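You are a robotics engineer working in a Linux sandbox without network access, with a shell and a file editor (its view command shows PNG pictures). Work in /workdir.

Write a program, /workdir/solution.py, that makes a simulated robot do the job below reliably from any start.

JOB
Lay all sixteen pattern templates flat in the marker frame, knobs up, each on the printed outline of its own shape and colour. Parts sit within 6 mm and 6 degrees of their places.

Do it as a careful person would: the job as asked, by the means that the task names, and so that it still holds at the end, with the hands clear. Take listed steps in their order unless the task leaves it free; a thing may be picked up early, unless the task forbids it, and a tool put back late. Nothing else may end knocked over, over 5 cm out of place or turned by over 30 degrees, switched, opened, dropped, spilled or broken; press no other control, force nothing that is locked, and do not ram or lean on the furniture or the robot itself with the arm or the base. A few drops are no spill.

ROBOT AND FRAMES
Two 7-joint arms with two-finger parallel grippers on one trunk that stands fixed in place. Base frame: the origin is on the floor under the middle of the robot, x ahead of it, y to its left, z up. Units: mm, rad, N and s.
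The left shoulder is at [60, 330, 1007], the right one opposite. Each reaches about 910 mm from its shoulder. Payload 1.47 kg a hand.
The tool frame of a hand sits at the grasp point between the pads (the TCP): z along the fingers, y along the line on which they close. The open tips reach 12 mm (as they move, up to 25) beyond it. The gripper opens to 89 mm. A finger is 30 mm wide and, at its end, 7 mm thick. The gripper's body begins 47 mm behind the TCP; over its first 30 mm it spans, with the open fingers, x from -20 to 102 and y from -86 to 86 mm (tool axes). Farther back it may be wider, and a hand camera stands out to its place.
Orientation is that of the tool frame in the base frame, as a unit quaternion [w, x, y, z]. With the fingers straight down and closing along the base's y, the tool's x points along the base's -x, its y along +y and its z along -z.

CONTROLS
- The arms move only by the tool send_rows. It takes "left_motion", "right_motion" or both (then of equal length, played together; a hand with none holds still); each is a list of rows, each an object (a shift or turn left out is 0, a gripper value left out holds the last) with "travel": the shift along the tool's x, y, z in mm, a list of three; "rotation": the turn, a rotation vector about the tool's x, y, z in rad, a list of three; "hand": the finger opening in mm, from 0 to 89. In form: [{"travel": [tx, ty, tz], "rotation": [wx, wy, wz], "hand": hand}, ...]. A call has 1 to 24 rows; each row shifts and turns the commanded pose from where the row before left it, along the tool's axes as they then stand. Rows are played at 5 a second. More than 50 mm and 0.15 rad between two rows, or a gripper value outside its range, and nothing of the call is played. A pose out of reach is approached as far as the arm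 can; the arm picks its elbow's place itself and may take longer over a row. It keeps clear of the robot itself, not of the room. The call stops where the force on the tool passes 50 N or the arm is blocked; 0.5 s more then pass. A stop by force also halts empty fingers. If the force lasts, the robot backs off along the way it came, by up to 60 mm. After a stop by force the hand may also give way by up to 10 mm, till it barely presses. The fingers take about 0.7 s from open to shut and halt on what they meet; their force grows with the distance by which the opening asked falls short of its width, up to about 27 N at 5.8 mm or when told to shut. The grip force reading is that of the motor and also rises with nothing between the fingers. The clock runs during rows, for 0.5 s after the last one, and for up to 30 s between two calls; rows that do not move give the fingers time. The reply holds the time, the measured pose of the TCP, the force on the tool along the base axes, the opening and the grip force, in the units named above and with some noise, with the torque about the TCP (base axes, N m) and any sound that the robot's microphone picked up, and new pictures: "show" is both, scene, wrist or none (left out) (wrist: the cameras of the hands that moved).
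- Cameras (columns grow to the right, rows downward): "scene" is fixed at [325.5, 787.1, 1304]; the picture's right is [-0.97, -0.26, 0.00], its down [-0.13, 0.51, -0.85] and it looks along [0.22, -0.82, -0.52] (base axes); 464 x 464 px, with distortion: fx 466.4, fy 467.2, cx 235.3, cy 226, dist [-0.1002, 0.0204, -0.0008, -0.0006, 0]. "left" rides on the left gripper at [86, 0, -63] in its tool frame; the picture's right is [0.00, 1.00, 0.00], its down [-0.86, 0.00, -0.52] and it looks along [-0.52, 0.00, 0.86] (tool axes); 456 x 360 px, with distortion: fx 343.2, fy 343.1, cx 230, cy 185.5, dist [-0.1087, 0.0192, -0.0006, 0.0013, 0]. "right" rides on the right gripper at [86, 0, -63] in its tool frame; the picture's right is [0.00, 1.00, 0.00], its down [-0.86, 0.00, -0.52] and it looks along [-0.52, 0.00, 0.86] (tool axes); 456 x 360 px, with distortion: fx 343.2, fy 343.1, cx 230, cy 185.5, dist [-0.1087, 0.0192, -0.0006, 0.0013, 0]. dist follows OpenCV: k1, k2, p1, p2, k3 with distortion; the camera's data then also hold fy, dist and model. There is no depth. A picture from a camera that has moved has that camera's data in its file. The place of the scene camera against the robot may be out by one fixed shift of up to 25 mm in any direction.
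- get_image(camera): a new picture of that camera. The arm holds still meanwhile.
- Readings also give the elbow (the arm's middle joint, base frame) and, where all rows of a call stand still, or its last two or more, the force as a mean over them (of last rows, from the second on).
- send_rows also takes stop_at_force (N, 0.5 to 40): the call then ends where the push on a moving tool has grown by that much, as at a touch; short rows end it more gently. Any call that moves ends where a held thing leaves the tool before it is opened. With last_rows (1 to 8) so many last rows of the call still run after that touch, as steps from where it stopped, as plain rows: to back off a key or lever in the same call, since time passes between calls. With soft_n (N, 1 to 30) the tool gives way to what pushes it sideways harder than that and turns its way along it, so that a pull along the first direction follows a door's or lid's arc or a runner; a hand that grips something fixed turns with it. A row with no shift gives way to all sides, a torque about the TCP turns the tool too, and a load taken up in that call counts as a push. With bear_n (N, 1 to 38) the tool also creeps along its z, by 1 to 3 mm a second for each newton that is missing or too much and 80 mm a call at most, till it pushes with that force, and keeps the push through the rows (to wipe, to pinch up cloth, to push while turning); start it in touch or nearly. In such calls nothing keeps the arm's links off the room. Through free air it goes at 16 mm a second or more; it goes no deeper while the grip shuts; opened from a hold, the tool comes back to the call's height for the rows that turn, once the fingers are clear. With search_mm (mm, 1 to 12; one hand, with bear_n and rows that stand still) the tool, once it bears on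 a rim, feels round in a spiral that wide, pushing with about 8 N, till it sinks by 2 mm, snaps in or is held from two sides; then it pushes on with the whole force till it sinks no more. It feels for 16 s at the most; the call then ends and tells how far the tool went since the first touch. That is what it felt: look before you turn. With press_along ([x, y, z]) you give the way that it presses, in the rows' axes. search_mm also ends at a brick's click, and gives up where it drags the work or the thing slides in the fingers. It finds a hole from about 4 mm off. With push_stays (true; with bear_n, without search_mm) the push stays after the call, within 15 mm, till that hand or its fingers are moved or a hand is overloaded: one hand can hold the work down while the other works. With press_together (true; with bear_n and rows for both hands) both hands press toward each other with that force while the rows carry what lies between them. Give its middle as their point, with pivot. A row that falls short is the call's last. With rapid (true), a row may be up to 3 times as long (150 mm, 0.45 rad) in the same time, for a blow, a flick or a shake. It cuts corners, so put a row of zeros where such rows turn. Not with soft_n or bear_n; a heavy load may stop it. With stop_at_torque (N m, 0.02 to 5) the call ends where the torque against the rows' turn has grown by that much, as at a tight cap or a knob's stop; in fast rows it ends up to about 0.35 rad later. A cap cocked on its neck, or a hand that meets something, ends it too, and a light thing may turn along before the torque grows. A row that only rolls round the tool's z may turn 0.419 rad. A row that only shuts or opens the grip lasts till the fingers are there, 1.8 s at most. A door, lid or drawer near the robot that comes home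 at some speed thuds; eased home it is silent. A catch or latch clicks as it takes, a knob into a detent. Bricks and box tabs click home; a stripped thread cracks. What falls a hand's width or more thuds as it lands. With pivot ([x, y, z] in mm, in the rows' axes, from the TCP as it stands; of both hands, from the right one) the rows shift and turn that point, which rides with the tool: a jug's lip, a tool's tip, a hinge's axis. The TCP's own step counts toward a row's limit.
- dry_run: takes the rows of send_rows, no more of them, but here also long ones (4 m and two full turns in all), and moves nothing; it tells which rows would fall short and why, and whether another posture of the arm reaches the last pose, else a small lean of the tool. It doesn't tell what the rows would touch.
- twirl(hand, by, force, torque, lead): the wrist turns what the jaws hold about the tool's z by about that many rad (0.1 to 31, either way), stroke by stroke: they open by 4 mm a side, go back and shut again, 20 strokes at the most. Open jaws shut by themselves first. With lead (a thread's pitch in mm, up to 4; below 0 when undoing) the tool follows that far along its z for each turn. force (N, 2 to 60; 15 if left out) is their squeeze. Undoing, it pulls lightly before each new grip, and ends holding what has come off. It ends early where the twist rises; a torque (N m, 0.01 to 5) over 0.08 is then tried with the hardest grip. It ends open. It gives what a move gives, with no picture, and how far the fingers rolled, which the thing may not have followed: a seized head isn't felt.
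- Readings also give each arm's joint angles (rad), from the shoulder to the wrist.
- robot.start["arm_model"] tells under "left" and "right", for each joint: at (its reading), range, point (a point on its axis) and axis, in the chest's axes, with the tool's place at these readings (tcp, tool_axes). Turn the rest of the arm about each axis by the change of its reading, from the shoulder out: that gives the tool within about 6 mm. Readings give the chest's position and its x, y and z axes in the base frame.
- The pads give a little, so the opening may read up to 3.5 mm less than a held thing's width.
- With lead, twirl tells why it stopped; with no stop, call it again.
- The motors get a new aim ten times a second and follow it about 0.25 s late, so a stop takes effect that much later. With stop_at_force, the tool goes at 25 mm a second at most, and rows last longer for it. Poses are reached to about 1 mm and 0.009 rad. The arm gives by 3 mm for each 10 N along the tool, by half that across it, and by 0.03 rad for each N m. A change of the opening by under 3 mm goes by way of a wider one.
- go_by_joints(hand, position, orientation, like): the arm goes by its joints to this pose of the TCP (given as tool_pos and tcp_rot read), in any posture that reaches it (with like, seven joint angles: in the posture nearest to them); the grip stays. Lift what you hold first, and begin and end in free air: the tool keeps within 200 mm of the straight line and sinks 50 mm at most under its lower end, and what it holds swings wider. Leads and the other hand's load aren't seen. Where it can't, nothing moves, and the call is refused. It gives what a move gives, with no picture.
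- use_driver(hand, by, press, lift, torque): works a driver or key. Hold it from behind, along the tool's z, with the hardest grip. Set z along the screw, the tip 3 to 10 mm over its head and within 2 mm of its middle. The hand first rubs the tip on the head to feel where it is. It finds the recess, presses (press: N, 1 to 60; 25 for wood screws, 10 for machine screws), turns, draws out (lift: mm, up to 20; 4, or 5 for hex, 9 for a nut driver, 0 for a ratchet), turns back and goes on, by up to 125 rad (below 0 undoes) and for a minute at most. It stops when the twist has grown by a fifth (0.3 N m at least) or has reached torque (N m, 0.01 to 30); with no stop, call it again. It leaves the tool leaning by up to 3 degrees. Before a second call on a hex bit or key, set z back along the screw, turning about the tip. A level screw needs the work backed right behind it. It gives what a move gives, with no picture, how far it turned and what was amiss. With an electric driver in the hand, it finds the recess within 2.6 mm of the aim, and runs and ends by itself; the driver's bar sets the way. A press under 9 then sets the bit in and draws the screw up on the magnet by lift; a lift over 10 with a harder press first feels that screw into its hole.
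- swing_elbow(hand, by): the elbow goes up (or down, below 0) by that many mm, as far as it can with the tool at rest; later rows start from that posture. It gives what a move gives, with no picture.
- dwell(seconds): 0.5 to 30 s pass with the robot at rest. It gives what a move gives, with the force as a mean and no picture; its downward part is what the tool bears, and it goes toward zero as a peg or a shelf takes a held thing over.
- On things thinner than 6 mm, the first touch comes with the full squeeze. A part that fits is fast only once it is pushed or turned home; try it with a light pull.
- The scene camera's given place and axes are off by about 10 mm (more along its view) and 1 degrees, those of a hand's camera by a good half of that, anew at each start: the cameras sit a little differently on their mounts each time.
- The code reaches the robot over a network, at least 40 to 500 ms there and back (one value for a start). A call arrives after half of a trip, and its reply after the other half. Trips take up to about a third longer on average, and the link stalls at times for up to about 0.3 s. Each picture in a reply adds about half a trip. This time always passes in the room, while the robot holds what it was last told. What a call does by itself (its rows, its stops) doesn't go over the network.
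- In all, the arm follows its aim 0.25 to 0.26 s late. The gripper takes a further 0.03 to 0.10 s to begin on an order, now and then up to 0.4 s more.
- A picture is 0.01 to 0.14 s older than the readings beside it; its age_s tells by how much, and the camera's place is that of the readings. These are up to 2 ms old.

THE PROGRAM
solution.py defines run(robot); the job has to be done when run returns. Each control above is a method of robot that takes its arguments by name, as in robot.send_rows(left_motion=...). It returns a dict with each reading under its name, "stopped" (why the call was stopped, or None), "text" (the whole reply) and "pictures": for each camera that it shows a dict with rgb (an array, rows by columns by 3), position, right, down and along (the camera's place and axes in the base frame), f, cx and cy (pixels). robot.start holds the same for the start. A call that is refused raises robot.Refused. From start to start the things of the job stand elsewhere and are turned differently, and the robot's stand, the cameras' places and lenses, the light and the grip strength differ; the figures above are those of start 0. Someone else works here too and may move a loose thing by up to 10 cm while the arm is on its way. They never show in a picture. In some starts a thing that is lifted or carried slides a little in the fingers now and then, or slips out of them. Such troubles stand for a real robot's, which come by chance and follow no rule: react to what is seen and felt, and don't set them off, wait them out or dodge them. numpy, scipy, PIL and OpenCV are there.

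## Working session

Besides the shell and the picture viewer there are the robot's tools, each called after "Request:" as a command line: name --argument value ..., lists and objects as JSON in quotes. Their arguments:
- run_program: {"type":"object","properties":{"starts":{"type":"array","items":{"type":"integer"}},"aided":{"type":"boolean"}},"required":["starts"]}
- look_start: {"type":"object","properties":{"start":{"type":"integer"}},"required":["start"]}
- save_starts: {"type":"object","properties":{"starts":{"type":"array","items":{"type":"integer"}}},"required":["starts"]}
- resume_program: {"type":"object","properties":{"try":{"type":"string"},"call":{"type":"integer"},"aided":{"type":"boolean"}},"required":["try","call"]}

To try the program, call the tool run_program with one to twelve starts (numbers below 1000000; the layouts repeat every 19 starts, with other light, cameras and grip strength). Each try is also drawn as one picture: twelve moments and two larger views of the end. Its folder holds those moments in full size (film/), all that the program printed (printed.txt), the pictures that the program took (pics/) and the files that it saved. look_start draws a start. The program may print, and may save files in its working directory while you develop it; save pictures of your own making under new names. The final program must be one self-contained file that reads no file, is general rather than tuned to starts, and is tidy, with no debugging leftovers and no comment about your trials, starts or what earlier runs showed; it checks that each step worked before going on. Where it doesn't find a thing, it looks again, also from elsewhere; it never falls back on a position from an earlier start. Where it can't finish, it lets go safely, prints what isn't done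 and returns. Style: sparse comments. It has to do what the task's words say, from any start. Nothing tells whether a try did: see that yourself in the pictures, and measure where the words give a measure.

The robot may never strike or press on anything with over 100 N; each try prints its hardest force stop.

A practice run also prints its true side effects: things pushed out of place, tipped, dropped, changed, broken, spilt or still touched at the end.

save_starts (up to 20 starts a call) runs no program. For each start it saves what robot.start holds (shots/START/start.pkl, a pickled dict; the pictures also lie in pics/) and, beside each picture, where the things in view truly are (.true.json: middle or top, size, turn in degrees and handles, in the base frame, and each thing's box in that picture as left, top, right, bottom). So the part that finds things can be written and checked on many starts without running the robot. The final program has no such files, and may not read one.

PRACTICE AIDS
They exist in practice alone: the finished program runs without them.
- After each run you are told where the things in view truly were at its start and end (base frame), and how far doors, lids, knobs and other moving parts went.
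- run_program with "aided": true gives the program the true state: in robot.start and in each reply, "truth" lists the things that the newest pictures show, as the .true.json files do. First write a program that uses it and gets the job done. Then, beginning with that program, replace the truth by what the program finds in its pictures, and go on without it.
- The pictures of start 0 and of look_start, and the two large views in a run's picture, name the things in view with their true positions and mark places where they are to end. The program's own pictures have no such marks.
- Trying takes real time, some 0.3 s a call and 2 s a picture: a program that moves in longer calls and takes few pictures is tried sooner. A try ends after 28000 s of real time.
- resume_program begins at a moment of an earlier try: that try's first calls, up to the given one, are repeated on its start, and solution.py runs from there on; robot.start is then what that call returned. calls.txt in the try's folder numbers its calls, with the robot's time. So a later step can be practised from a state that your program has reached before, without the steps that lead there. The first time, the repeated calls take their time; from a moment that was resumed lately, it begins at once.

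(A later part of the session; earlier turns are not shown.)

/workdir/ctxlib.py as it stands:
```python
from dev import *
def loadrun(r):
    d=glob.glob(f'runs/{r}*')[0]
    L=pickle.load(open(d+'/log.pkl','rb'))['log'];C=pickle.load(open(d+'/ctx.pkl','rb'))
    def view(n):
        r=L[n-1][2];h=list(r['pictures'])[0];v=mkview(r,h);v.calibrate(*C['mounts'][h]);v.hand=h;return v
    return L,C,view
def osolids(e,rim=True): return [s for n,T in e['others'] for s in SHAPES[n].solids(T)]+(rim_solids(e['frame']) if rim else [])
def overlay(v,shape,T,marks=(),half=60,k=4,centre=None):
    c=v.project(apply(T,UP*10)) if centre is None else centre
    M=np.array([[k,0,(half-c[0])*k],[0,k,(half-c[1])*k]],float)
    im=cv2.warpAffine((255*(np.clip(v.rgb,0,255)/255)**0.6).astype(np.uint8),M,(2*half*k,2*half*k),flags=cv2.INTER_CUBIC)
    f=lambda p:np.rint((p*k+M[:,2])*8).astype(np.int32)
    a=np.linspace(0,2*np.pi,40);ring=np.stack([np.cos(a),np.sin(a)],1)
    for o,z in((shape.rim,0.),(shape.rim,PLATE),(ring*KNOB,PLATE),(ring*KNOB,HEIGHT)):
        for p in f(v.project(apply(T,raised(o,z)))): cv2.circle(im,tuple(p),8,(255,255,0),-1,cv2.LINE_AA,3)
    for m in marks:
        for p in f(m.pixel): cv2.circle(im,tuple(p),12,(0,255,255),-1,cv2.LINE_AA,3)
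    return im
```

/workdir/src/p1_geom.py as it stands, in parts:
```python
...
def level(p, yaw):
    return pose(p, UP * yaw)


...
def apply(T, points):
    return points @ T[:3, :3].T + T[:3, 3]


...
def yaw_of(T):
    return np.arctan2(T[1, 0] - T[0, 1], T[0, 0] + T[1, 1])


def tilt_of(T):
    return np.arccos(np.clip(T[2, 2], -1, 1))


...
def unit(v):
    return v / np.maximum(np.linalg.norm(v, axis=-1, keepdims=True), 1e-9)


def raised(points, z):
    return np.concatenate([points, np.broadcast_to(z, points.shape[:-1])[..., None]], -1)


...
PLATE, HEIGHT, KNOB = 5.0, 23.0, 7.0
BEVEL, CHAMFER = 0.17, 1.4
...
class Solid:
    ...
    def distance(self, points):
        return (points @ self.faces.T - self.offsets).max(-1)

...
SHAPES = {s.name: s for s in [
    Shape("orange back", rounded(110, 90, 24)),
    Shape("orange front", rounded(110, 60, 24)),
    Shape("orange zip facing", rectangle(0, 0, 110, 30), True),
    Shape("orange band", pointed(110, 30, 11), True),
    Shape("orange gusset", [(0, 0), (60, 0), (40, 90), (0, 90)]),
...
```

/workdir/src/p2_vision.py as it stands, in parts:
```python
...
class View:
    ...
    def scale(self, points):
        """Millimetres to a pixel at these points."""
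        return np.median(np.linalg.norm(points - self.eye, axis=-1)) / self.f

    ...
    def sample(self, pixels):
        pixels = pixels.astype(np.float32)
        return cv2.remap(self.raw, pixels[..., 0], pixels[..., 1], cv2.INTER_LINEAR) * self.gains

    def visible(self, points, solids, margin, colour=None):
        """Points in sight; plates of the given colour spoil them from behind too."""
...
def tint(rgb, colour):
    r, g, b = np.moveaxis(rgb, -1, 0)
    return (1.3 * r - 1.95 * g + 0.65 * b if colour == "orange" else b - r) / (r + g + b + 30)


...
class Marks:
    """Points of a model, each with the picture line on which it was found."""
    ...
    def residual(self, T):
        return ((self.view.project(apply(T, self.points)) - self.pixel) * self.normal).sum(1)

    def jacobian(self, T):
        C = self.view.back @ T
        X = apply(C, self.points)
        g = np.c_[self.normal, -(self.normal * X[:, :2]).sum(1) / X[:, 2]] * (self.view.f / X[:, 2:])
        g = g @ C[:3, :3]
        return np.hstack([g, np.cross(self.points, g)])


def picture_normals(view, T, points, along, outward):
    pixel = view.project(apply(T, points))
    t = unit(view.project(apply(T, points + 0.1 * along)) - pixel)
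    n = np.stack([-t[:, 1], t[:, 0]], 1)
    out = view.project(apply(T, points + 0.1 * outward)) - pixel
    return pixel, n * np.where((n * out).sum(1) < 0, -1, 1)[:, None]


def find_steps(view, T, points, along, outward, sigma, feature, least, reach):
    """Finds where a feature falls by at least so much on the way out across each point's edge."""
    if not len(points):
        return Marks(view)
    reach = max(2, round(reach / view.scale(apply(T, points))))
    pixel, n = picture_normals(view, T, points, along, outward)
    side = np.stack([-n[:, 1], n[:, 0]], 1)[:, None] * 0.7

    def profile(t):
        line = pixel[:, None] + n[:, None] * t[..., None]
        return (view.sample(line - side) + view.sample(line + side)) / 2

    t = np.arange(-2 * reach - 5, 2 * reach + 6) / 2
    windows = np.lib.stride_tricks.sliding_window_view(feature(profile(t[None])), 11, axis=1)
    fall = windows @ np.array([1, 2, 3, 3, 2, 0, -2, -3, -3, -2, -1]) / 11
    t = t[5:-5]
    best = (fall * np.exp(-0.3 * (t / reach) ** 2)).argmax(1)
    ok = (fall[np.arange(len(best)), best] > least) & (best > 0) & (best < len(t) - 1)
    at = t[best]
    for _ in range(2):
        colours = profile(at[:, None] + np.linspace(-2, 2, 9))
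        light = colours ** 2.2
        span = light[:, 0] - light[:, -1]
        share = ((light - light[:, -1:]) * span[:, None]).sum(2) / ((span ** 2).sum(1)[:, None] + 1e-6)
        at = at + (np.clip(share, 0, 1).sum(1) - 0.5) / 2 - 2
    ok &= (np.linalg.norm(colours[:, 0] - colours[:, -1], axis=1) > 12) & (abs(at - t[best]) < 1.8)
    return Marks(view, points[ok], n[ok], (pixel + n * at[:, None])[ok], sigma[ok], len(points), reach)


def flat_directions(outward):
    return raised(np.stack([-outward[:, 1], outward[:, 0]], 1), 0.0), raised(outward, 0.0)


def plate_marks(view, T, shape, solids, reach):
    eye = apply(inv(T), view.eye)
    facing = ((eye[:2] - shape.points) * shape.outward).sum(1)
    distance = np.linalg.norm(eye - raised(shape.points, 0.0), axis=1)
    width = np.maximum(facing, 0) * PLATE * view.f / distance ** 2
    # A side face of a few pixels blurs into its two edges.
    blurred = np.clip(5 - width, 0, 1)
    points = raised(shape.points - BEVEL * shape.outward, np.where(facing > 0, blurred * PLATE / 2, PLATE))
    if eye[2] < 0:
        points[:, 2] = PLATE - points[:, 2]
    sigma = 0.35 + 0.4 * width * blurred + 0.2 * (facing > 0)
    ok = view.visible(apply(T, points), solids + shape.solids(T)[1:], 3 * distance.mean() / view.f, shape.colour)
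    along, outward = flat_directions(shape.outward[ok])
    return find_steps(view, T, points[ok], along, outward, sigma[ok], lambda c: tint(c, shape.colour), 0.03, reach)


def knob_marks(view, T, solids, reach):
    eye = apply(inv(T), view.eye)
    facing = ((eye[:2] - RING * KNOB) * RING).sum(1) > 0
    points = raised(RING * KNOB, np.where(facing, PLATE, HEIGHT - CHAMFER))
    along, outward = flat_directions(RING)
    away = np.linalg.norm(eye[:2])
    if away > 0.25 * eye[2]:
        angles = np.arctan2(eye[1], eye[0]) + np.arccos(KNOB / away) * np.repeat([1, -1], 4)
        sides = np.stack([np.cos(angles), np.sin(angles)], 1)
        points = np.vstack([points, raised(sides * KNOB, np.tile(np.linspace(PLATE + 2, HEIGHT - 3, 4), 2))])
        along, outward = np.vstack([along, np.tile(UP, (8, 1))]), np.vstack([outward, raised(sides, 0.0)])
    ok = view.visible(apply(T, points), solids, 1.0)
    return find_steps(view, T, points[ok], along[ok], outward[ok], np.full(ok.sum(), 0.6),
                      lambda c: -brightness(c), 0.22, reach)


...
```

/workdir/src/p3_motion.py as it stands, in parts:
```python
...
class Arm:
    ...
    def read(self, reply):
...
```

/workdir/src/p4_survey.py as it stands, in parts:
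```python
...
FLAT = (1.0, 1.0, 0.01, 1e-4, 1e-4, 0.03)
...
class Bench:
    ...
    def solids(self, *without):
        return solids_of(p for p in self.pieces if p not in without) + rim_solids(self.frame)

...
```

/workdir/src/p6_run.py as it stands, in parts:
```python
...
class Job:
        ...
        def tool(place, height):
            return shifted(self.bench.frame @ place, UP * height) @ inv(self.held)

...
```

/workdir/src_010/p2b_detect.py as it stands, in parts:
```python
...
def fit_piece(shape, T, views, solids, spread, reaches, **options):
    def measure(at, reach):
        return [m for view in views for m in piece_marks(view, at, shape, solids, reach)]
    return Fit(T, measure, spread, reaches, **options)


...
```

View /workdir/v/a.png

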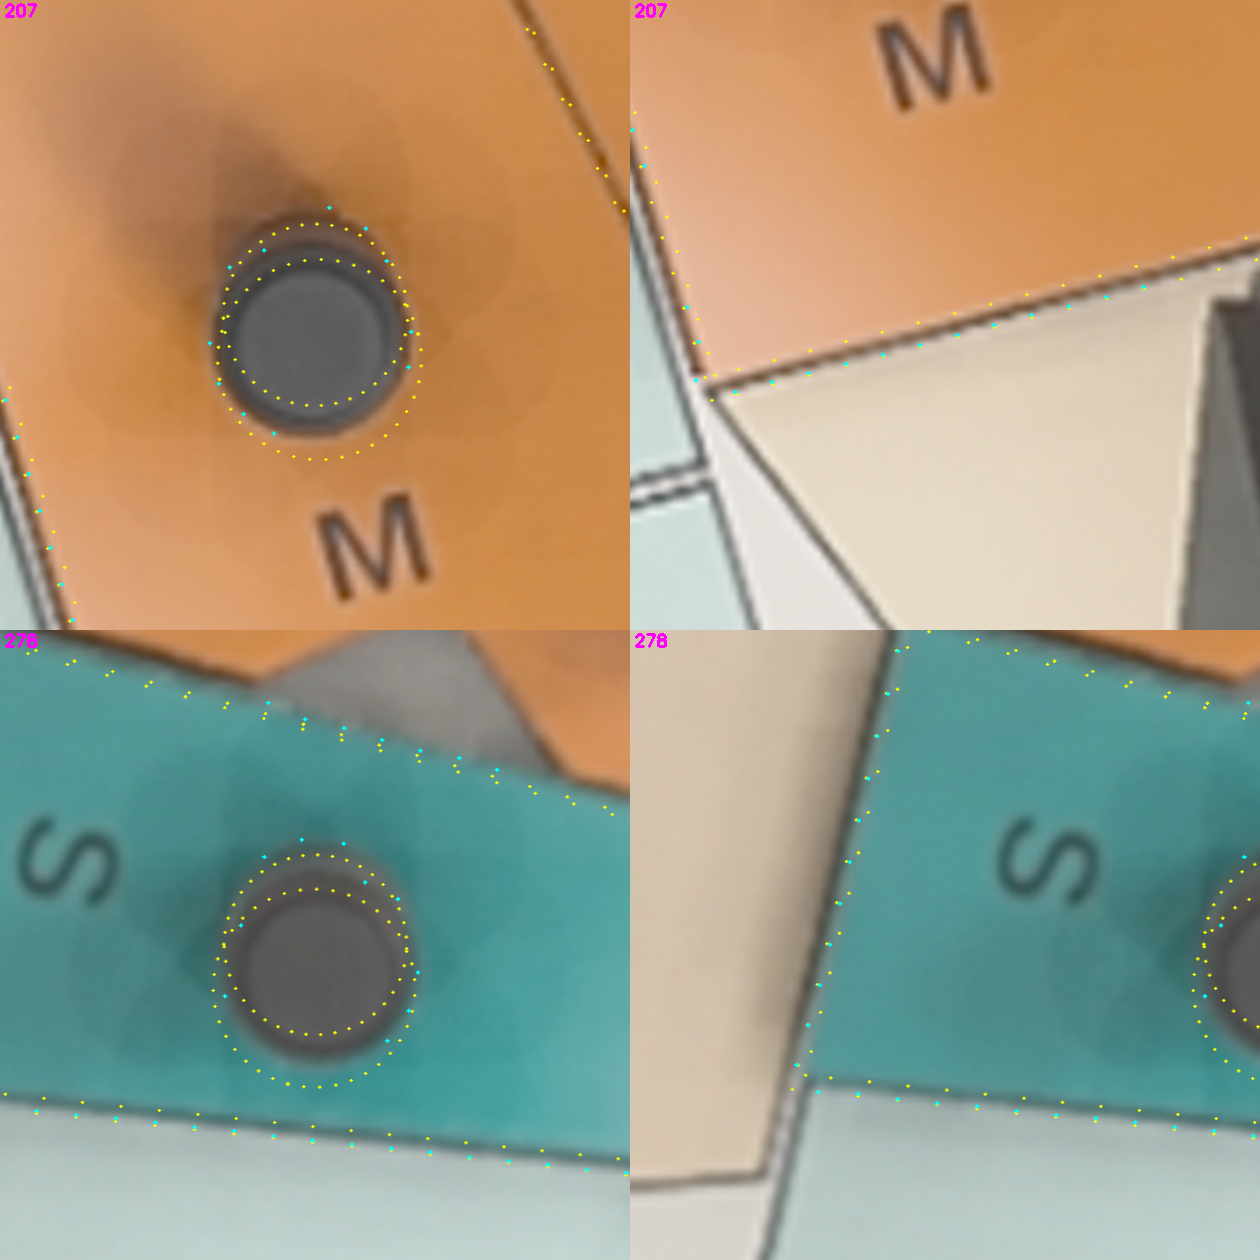

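```bash
cd /workdir && cat > t16.py <<'EOF'
from ctxlib import *
import collections
S=collections.defaultdict(list);sh=collections.defaultdict(list);low=[]
for r in sys.argv[1:]:
  L,C,view=loadrun(r)
  for e in C['ctx']:
    k=e['kind'];n=e['n1']
    if k=='pick':
        if e['held'] is None: continue
        n=max(i for i in range(e['n'],n+1) if L[i-1][2]['pictures'])
    if k=='check_grip' or not L[n-1][2]['pictures']: continue
    v=view(n);s=SHAPES[e['shape']];T=v.tool@e['held'] if k=='pick' else e['T']
    if k=='release':
        if T[2,3]<756 or tilt_of(T)>0.06: continue
        T=level((*T[:2,3],e['frame'][2,3]),yaw_of(T))
    if tilt_of(T)>0.01: continue
    f=fit_piece(s,T,[v],osolids(e),FLAT,(2.5,1.2,.7));T=f.T
    sh[k].append(f.share)
    if f.share<0.7: low.append((r,n,k,f.found,f.tried))
    m,kn=f.marks;r0=m.residual(T)
    S[k,'knob']+=list(kn.residual(T))
    S[k,'far']+=list(r0[m.points[:,2]==PLATE]);S[k,'facing']+=list(r0[m.points[:,2]<PLATE]/m.sigma[m.points[:,2]<PLATE])
    if len(kn.points)>10:
        J=kn.jacobian(T)[:,:2];S[k,'knob shift mm'].append(np.linalg.norm(np.linalg.lstsq(J,kn.residual(T),rcond=None)[0]))
for k in sorted(S): print(k,len(S[k]),np.percentile(S[k],[2,10,50,90,98]))
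for k in sh: print(k,'share',np.percentile(sh[k],[0,10,50,90]))
print(low)
EOF
python3 t16.py 011_start0 011_start2 011_start5 011_start8 010
python3 - <<'EOF'
s=open('/workdir/src/p2_vision.py').read()
old=s[s.index("def find_steps("):s.index("def flat_directions")]
new='''def inner_share(colours, firmness):
    """How much of each profile's first colour its pixels hold; unless firm, a dark seam holds none."""
    light = (colours / 100) ** 2.2
    weight = np.sqrt(firmness * (light[:, [0, -1]] ** 2).sum(2).max(1) + 1e-12)
    light = np.concatenate([light, np.broadcast_to(weight[:, None, None], light.shape[:2] + (1,))], 2)
    inner, outer = light[:, 0], unit(light[:, -1])
    own = inner - outer * (inner * outer).sum(1)[:, None]
    return np.clip((light * own[:, None]).sum(2) / ((own ** 2).sum(1)[:, None] + 1e-12), 0, 1)


def find_steps(view, T, points, along, outward, sigma, feature, least, reach, firmness=100.0, width=0.0):
    """Finds where a feature falls by at least so much on the way out across each point's edge."""
    if not len(points):
        return Marks(view)
    reach = max(2, round(reach / view.scale(apply(T, points))))
    pixel, n = picture_normals(view, T, points, along, outward)
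    side = np.stack([-n[:, 1], n[:, 0]], 1)[:, None] * 0.7

    def profile(t):
        line = pixel[:, None] + n[:, None] * t[..., None]
        return (view.sample(line - side) + view.sample(line + side)) / 2

    steps = 2 * reach + int(np.max(width))
    t = np.arange(-steps - 5, steps + 6) / 2
    windows = np.lib.stride_tricks.sliding_window_view(feature(profile(t[None])), 11, axis=1)
    fall = windows @ np.array([1, 2, 3, 3, 2, 0, -2, -3, -3, -2, -1]) / 11
    t, width = t[5:-5], np.broadcast_to(width, len(points))
    off = abs(t) / (reach + width[:, None] / 2)
    best = (fall * np.exp(-0.3 * off ** 2) * (off < 1.01)).argmax(1)
    each = np.arange(len(best))
    ok = (fall[each, best] > least) & (abs(t[best]) < reach + width / 2 - 0.25)
    at, half = t[best], 2 + 0.6 * width
    for _ in range(2):
        colours = profile(at[:, None] + half[:, None] * np.linspace(-1, 1, 13))
        at = at + ((inner_share(colours, firmness).sum(1) - 0.5) / 6 - 1) * half
    ok &= (np.linalg.norm(colours[:, 0] - colours[:, -1], axis=1) > 12) & (abs(at - t[best]) < 1.8 + width)
    return Marks(view, points[ok], n[ok], (pixel + n * at[:, None])[ok], sigma[ok], len(points), reach)


'''
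s=s.replace(old,new)
old=s[s.index("    width = np.maximum(facing, 0)"):s.index("def knob_marks")]
new='''    # Depending on the light, a side face in view passes for the plate or for its shadow.
    width = np.maximum(facing, 0) * PLATE * view.f / distance ** 2
    points = raised(shape.points - BEVEL * shape.outward, np.where(facing > 0, PLATE / 2, PLATE * (eye[2] > 0)))
    ok = view.visible(apply(T, points), solids + shape.solids(T)[1:], 3 * distance.mean() / view.f, shape.colour)
    along, outward = flat_directions(shape.outward[ok])
    return find_steps(view, T, points[ok], along, outward, 0.35 + 0.4 * width[ok], lambda c: tint(c, shape.colour),
                      0.03, reach, FIRM, width[ok])


FIRM = 0.003
'''
s=s.replace(old,new)
open('/workdir/src/p2_vision.py','w').write(s)
EOF
python3 t16.py 011_start0 011_start2 011_start5 011_start8 010
```

```text
('check_place', 'facing') 1170 [-1.07  0.03  0.59  1.08  1.39]
('check_place', 'far') 4780 [-0.36 -0.08  0.11  0.34  0.58]
('check_place', 'knob') 1938 [-0.63 -0.33  0.01  0.31  0.68]
('check_place', 'knob shift mm') 97 [0.03 0.05 0.1  0.21 0.29]
('pick', 'facing') 916 [-1.27 -0.6   0.12  0.75  1.17]
('pick', 'far') 1592 [-0.43 -0.14  0.07  0.39  0.85]
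('pick', 'knob') 426 [-1.06 -0.16  0.46  1.3   1.65]
('release', 'facing') 488 [-2.58 -1.63  0.15  0.94  1.34]
('release', 'far') 2701 [-2.03 -0.68 -0.02  0.32  0.92]
('release', 'knob') 1643 [-1.81 -0.57  0.02  0.63  1.4 ]
('release', 'knob shift mm') 84 [0.03 0.07 0.18 0.81 1.13]
check_place share [0.65 0.77 0.97 1.  ]
pick share [0.   0.02 0.73 0.95]
release share [0.51 0.63 0.89 1.  ]
[('011_start0', 115, 'check_place', 75, 109), ('011_start0', 179, 'pick', 43, 74), ('011_start0', 321, 'pick', 31, 47), ('011_start0', 339, 'check_place', 57, 83), ('011_start0', 422, 'pick', 38, 57), ('011_start2', 93, 'release', 49, 73), ('011_start2', 120, 'check_place', 71, 109), ('011_start2', 278, 'release', 57, 85), ('011_start2', 366, 'release', 38, 67), ('011_start2', 459, 'pick', 26, 41), ('011_start2', 507, 'pick', 37, 68), ('011_start2', 550, 'pick', 41, 67), ('011_start5', 113, 'release', 45, 66), ('011_start5', 203, 'release', 48, 84), ('011_start5', 280, 'pick', 25, 45), ('011_start5', 304, 'pick', 29, 43), ('011_start5', 373, 'pick', 16, 37), ('011_start5', 415, 'release', 45, 66), ('011_start5', 423, 'pick', 49, 79), ('011_start5', 447, 'pick', 33, 55), ('011_start8', 150, 'release', 53, 79), ('011_start8', 154, 'check_place', 78, 114), ('011_start8', 207, 'release', 30, 59), ('011_start8', 278, 'release', 40, 75), ('011_start8', 362, 'release', 40, 58), ('011_start8', 423, 'release', 52, 87), ('010', 70, 'pick', 2, 109), ('010', 88, 'release', 44, 76), ('010', 91, 'check_place', 66, 96), ('010', 91, 'pick', 3, 70), ('010', 107, 'release', 41, 66), ('010', 111, 'pick', 1, 88), ('010', 133, 'pick', 19, 81), ('010', 151, 'release', 39, 64), ('010', 154, 'pick', 2, 90), ('010', 174, 'pick', 3, 68), ('010', 198, 'pick', 0, 39), ('010', 246, 'pick', 0, 38), ('010', 302, 'pick',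 1, 38), ('010', 351, 'pick', 1, 93), ('010', 370, 'pick', 0, 38), ('010', 436, 'pick', 7, 39), ('010', 454, 'pick', 1, 38), ('010', 498, 'pick', 2, 63), ('010', 544, 'pick', 3, 33), ('010', 564, 'pick', 1, 68), ('010', 586, 'pick', 1, 46), ('010', 611, 'pick', 3, 70), ('010', 631, 'pick', 0, 66), ('010', 650, 'release', 39, 58), ('010', 653, 'pick', 0, 57), ('010', 670, 'release', 37, 60), ('010', 674, 'pick', 4, 67), ('010', 694, 'pick', 1, 78), ('010', 711, 'release', 46, 72), ('010', 731, 'pick', 16, 59), ('010', 785, 'pick', 1, 38), ('010', 831, 'pick', 17, 59)]
('check_place', 'facing') 1655 [-0.23  0.07  0.78  1.36  1.57]
('check_place', 'far') 4823 [-0.23 -0.05  0.12  0.3   0.47]
('check_place', 'knob') 1938 [-0.6  -0.32  0.01  0.29  0.7 ]
('check_place', 'knob shift mm') 97 [0.02 0.04 0.09 0.2  0.29]
('pick', 'facing') 1092 [-0.63 -0.18  0.65  1.25  1.69]
('pick', 'far') 1633 [-0.33 -0.12  0.08  0.36  0.62]
('pick', 'knob') 431 [-1.12 -0.14  0.49  1.27  1.64]
('release', 'facing') 591 [-0.75 -0.23  0.19  0.68  1.12]
('release', 'far') 2764 [-0.4  -0.19  0.02  0.2   0.37]
('release', 'knob') 1682 [-0.69 -0.33  0.02  0.38  0.83]
('release', 'knob shift mm') 86 [0.03 0.05 0.12 0.24 0.32]
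check_place share [0.82 0.96 0.99 1.  ]
pick share [0.   0.01 0.84 0.98]
release share [0.65 0.9  1.   1.  ]
[('011_start0', 232, 'pick', 12, 18), ('011_start5', 304, 'pick', 30, 43), ('011_start5', 373, 'pick', 19, 36), ('011_start5', 423, 'pick', 46, 78), ('011_start5', 447, 'pick', 37, 55), ('011_start8', 150, 'release', 51, 78), ('011_start8', 158, 'pick', 55, 80), ('011_start8', 389, 'pick', 34, 61), ('010', 70, 'pick', 2, 108), ('010', 91, 'pick', 3, 70), ('010', 111, 'pick', 2, 90), ('010', 133, 'pick', 19, 83), ('010', 154, 'pick', 1, 90), ('010', 174, 'pick', 3, 68), ('010', 198, 'pick', 0, 39), ('010', 246, 'pick', 0, 38), ('010', 302, 'pick', 0, 38), ('010', 351, 'pick', 1, 93), ('010', 370, 'pick', 0, 38), ('010', 436, 'pick', 7, 39), ('010', 454, 'pick', 1, 38), ('010', 498, 'pick', 2, 63), ('010', 544, 'pick', 3, 33), ('010', 564, 'pick', 2, 68), ('010', 586, 'pick', 1, 46), ('010', 611, 'pick', 4, 70), ('010', 631, 'pick', 0, 66), ('010', 653, 'pick', 0, 57), ('010', 674, 'pick', 2, 67), ('010', 694, 'pick', 1, 78), ('010', 731, 'pick', 16, 59), ('010', 785, 'pick', 2, 38), ('010', 831, 'pick', 15, 58)]
```

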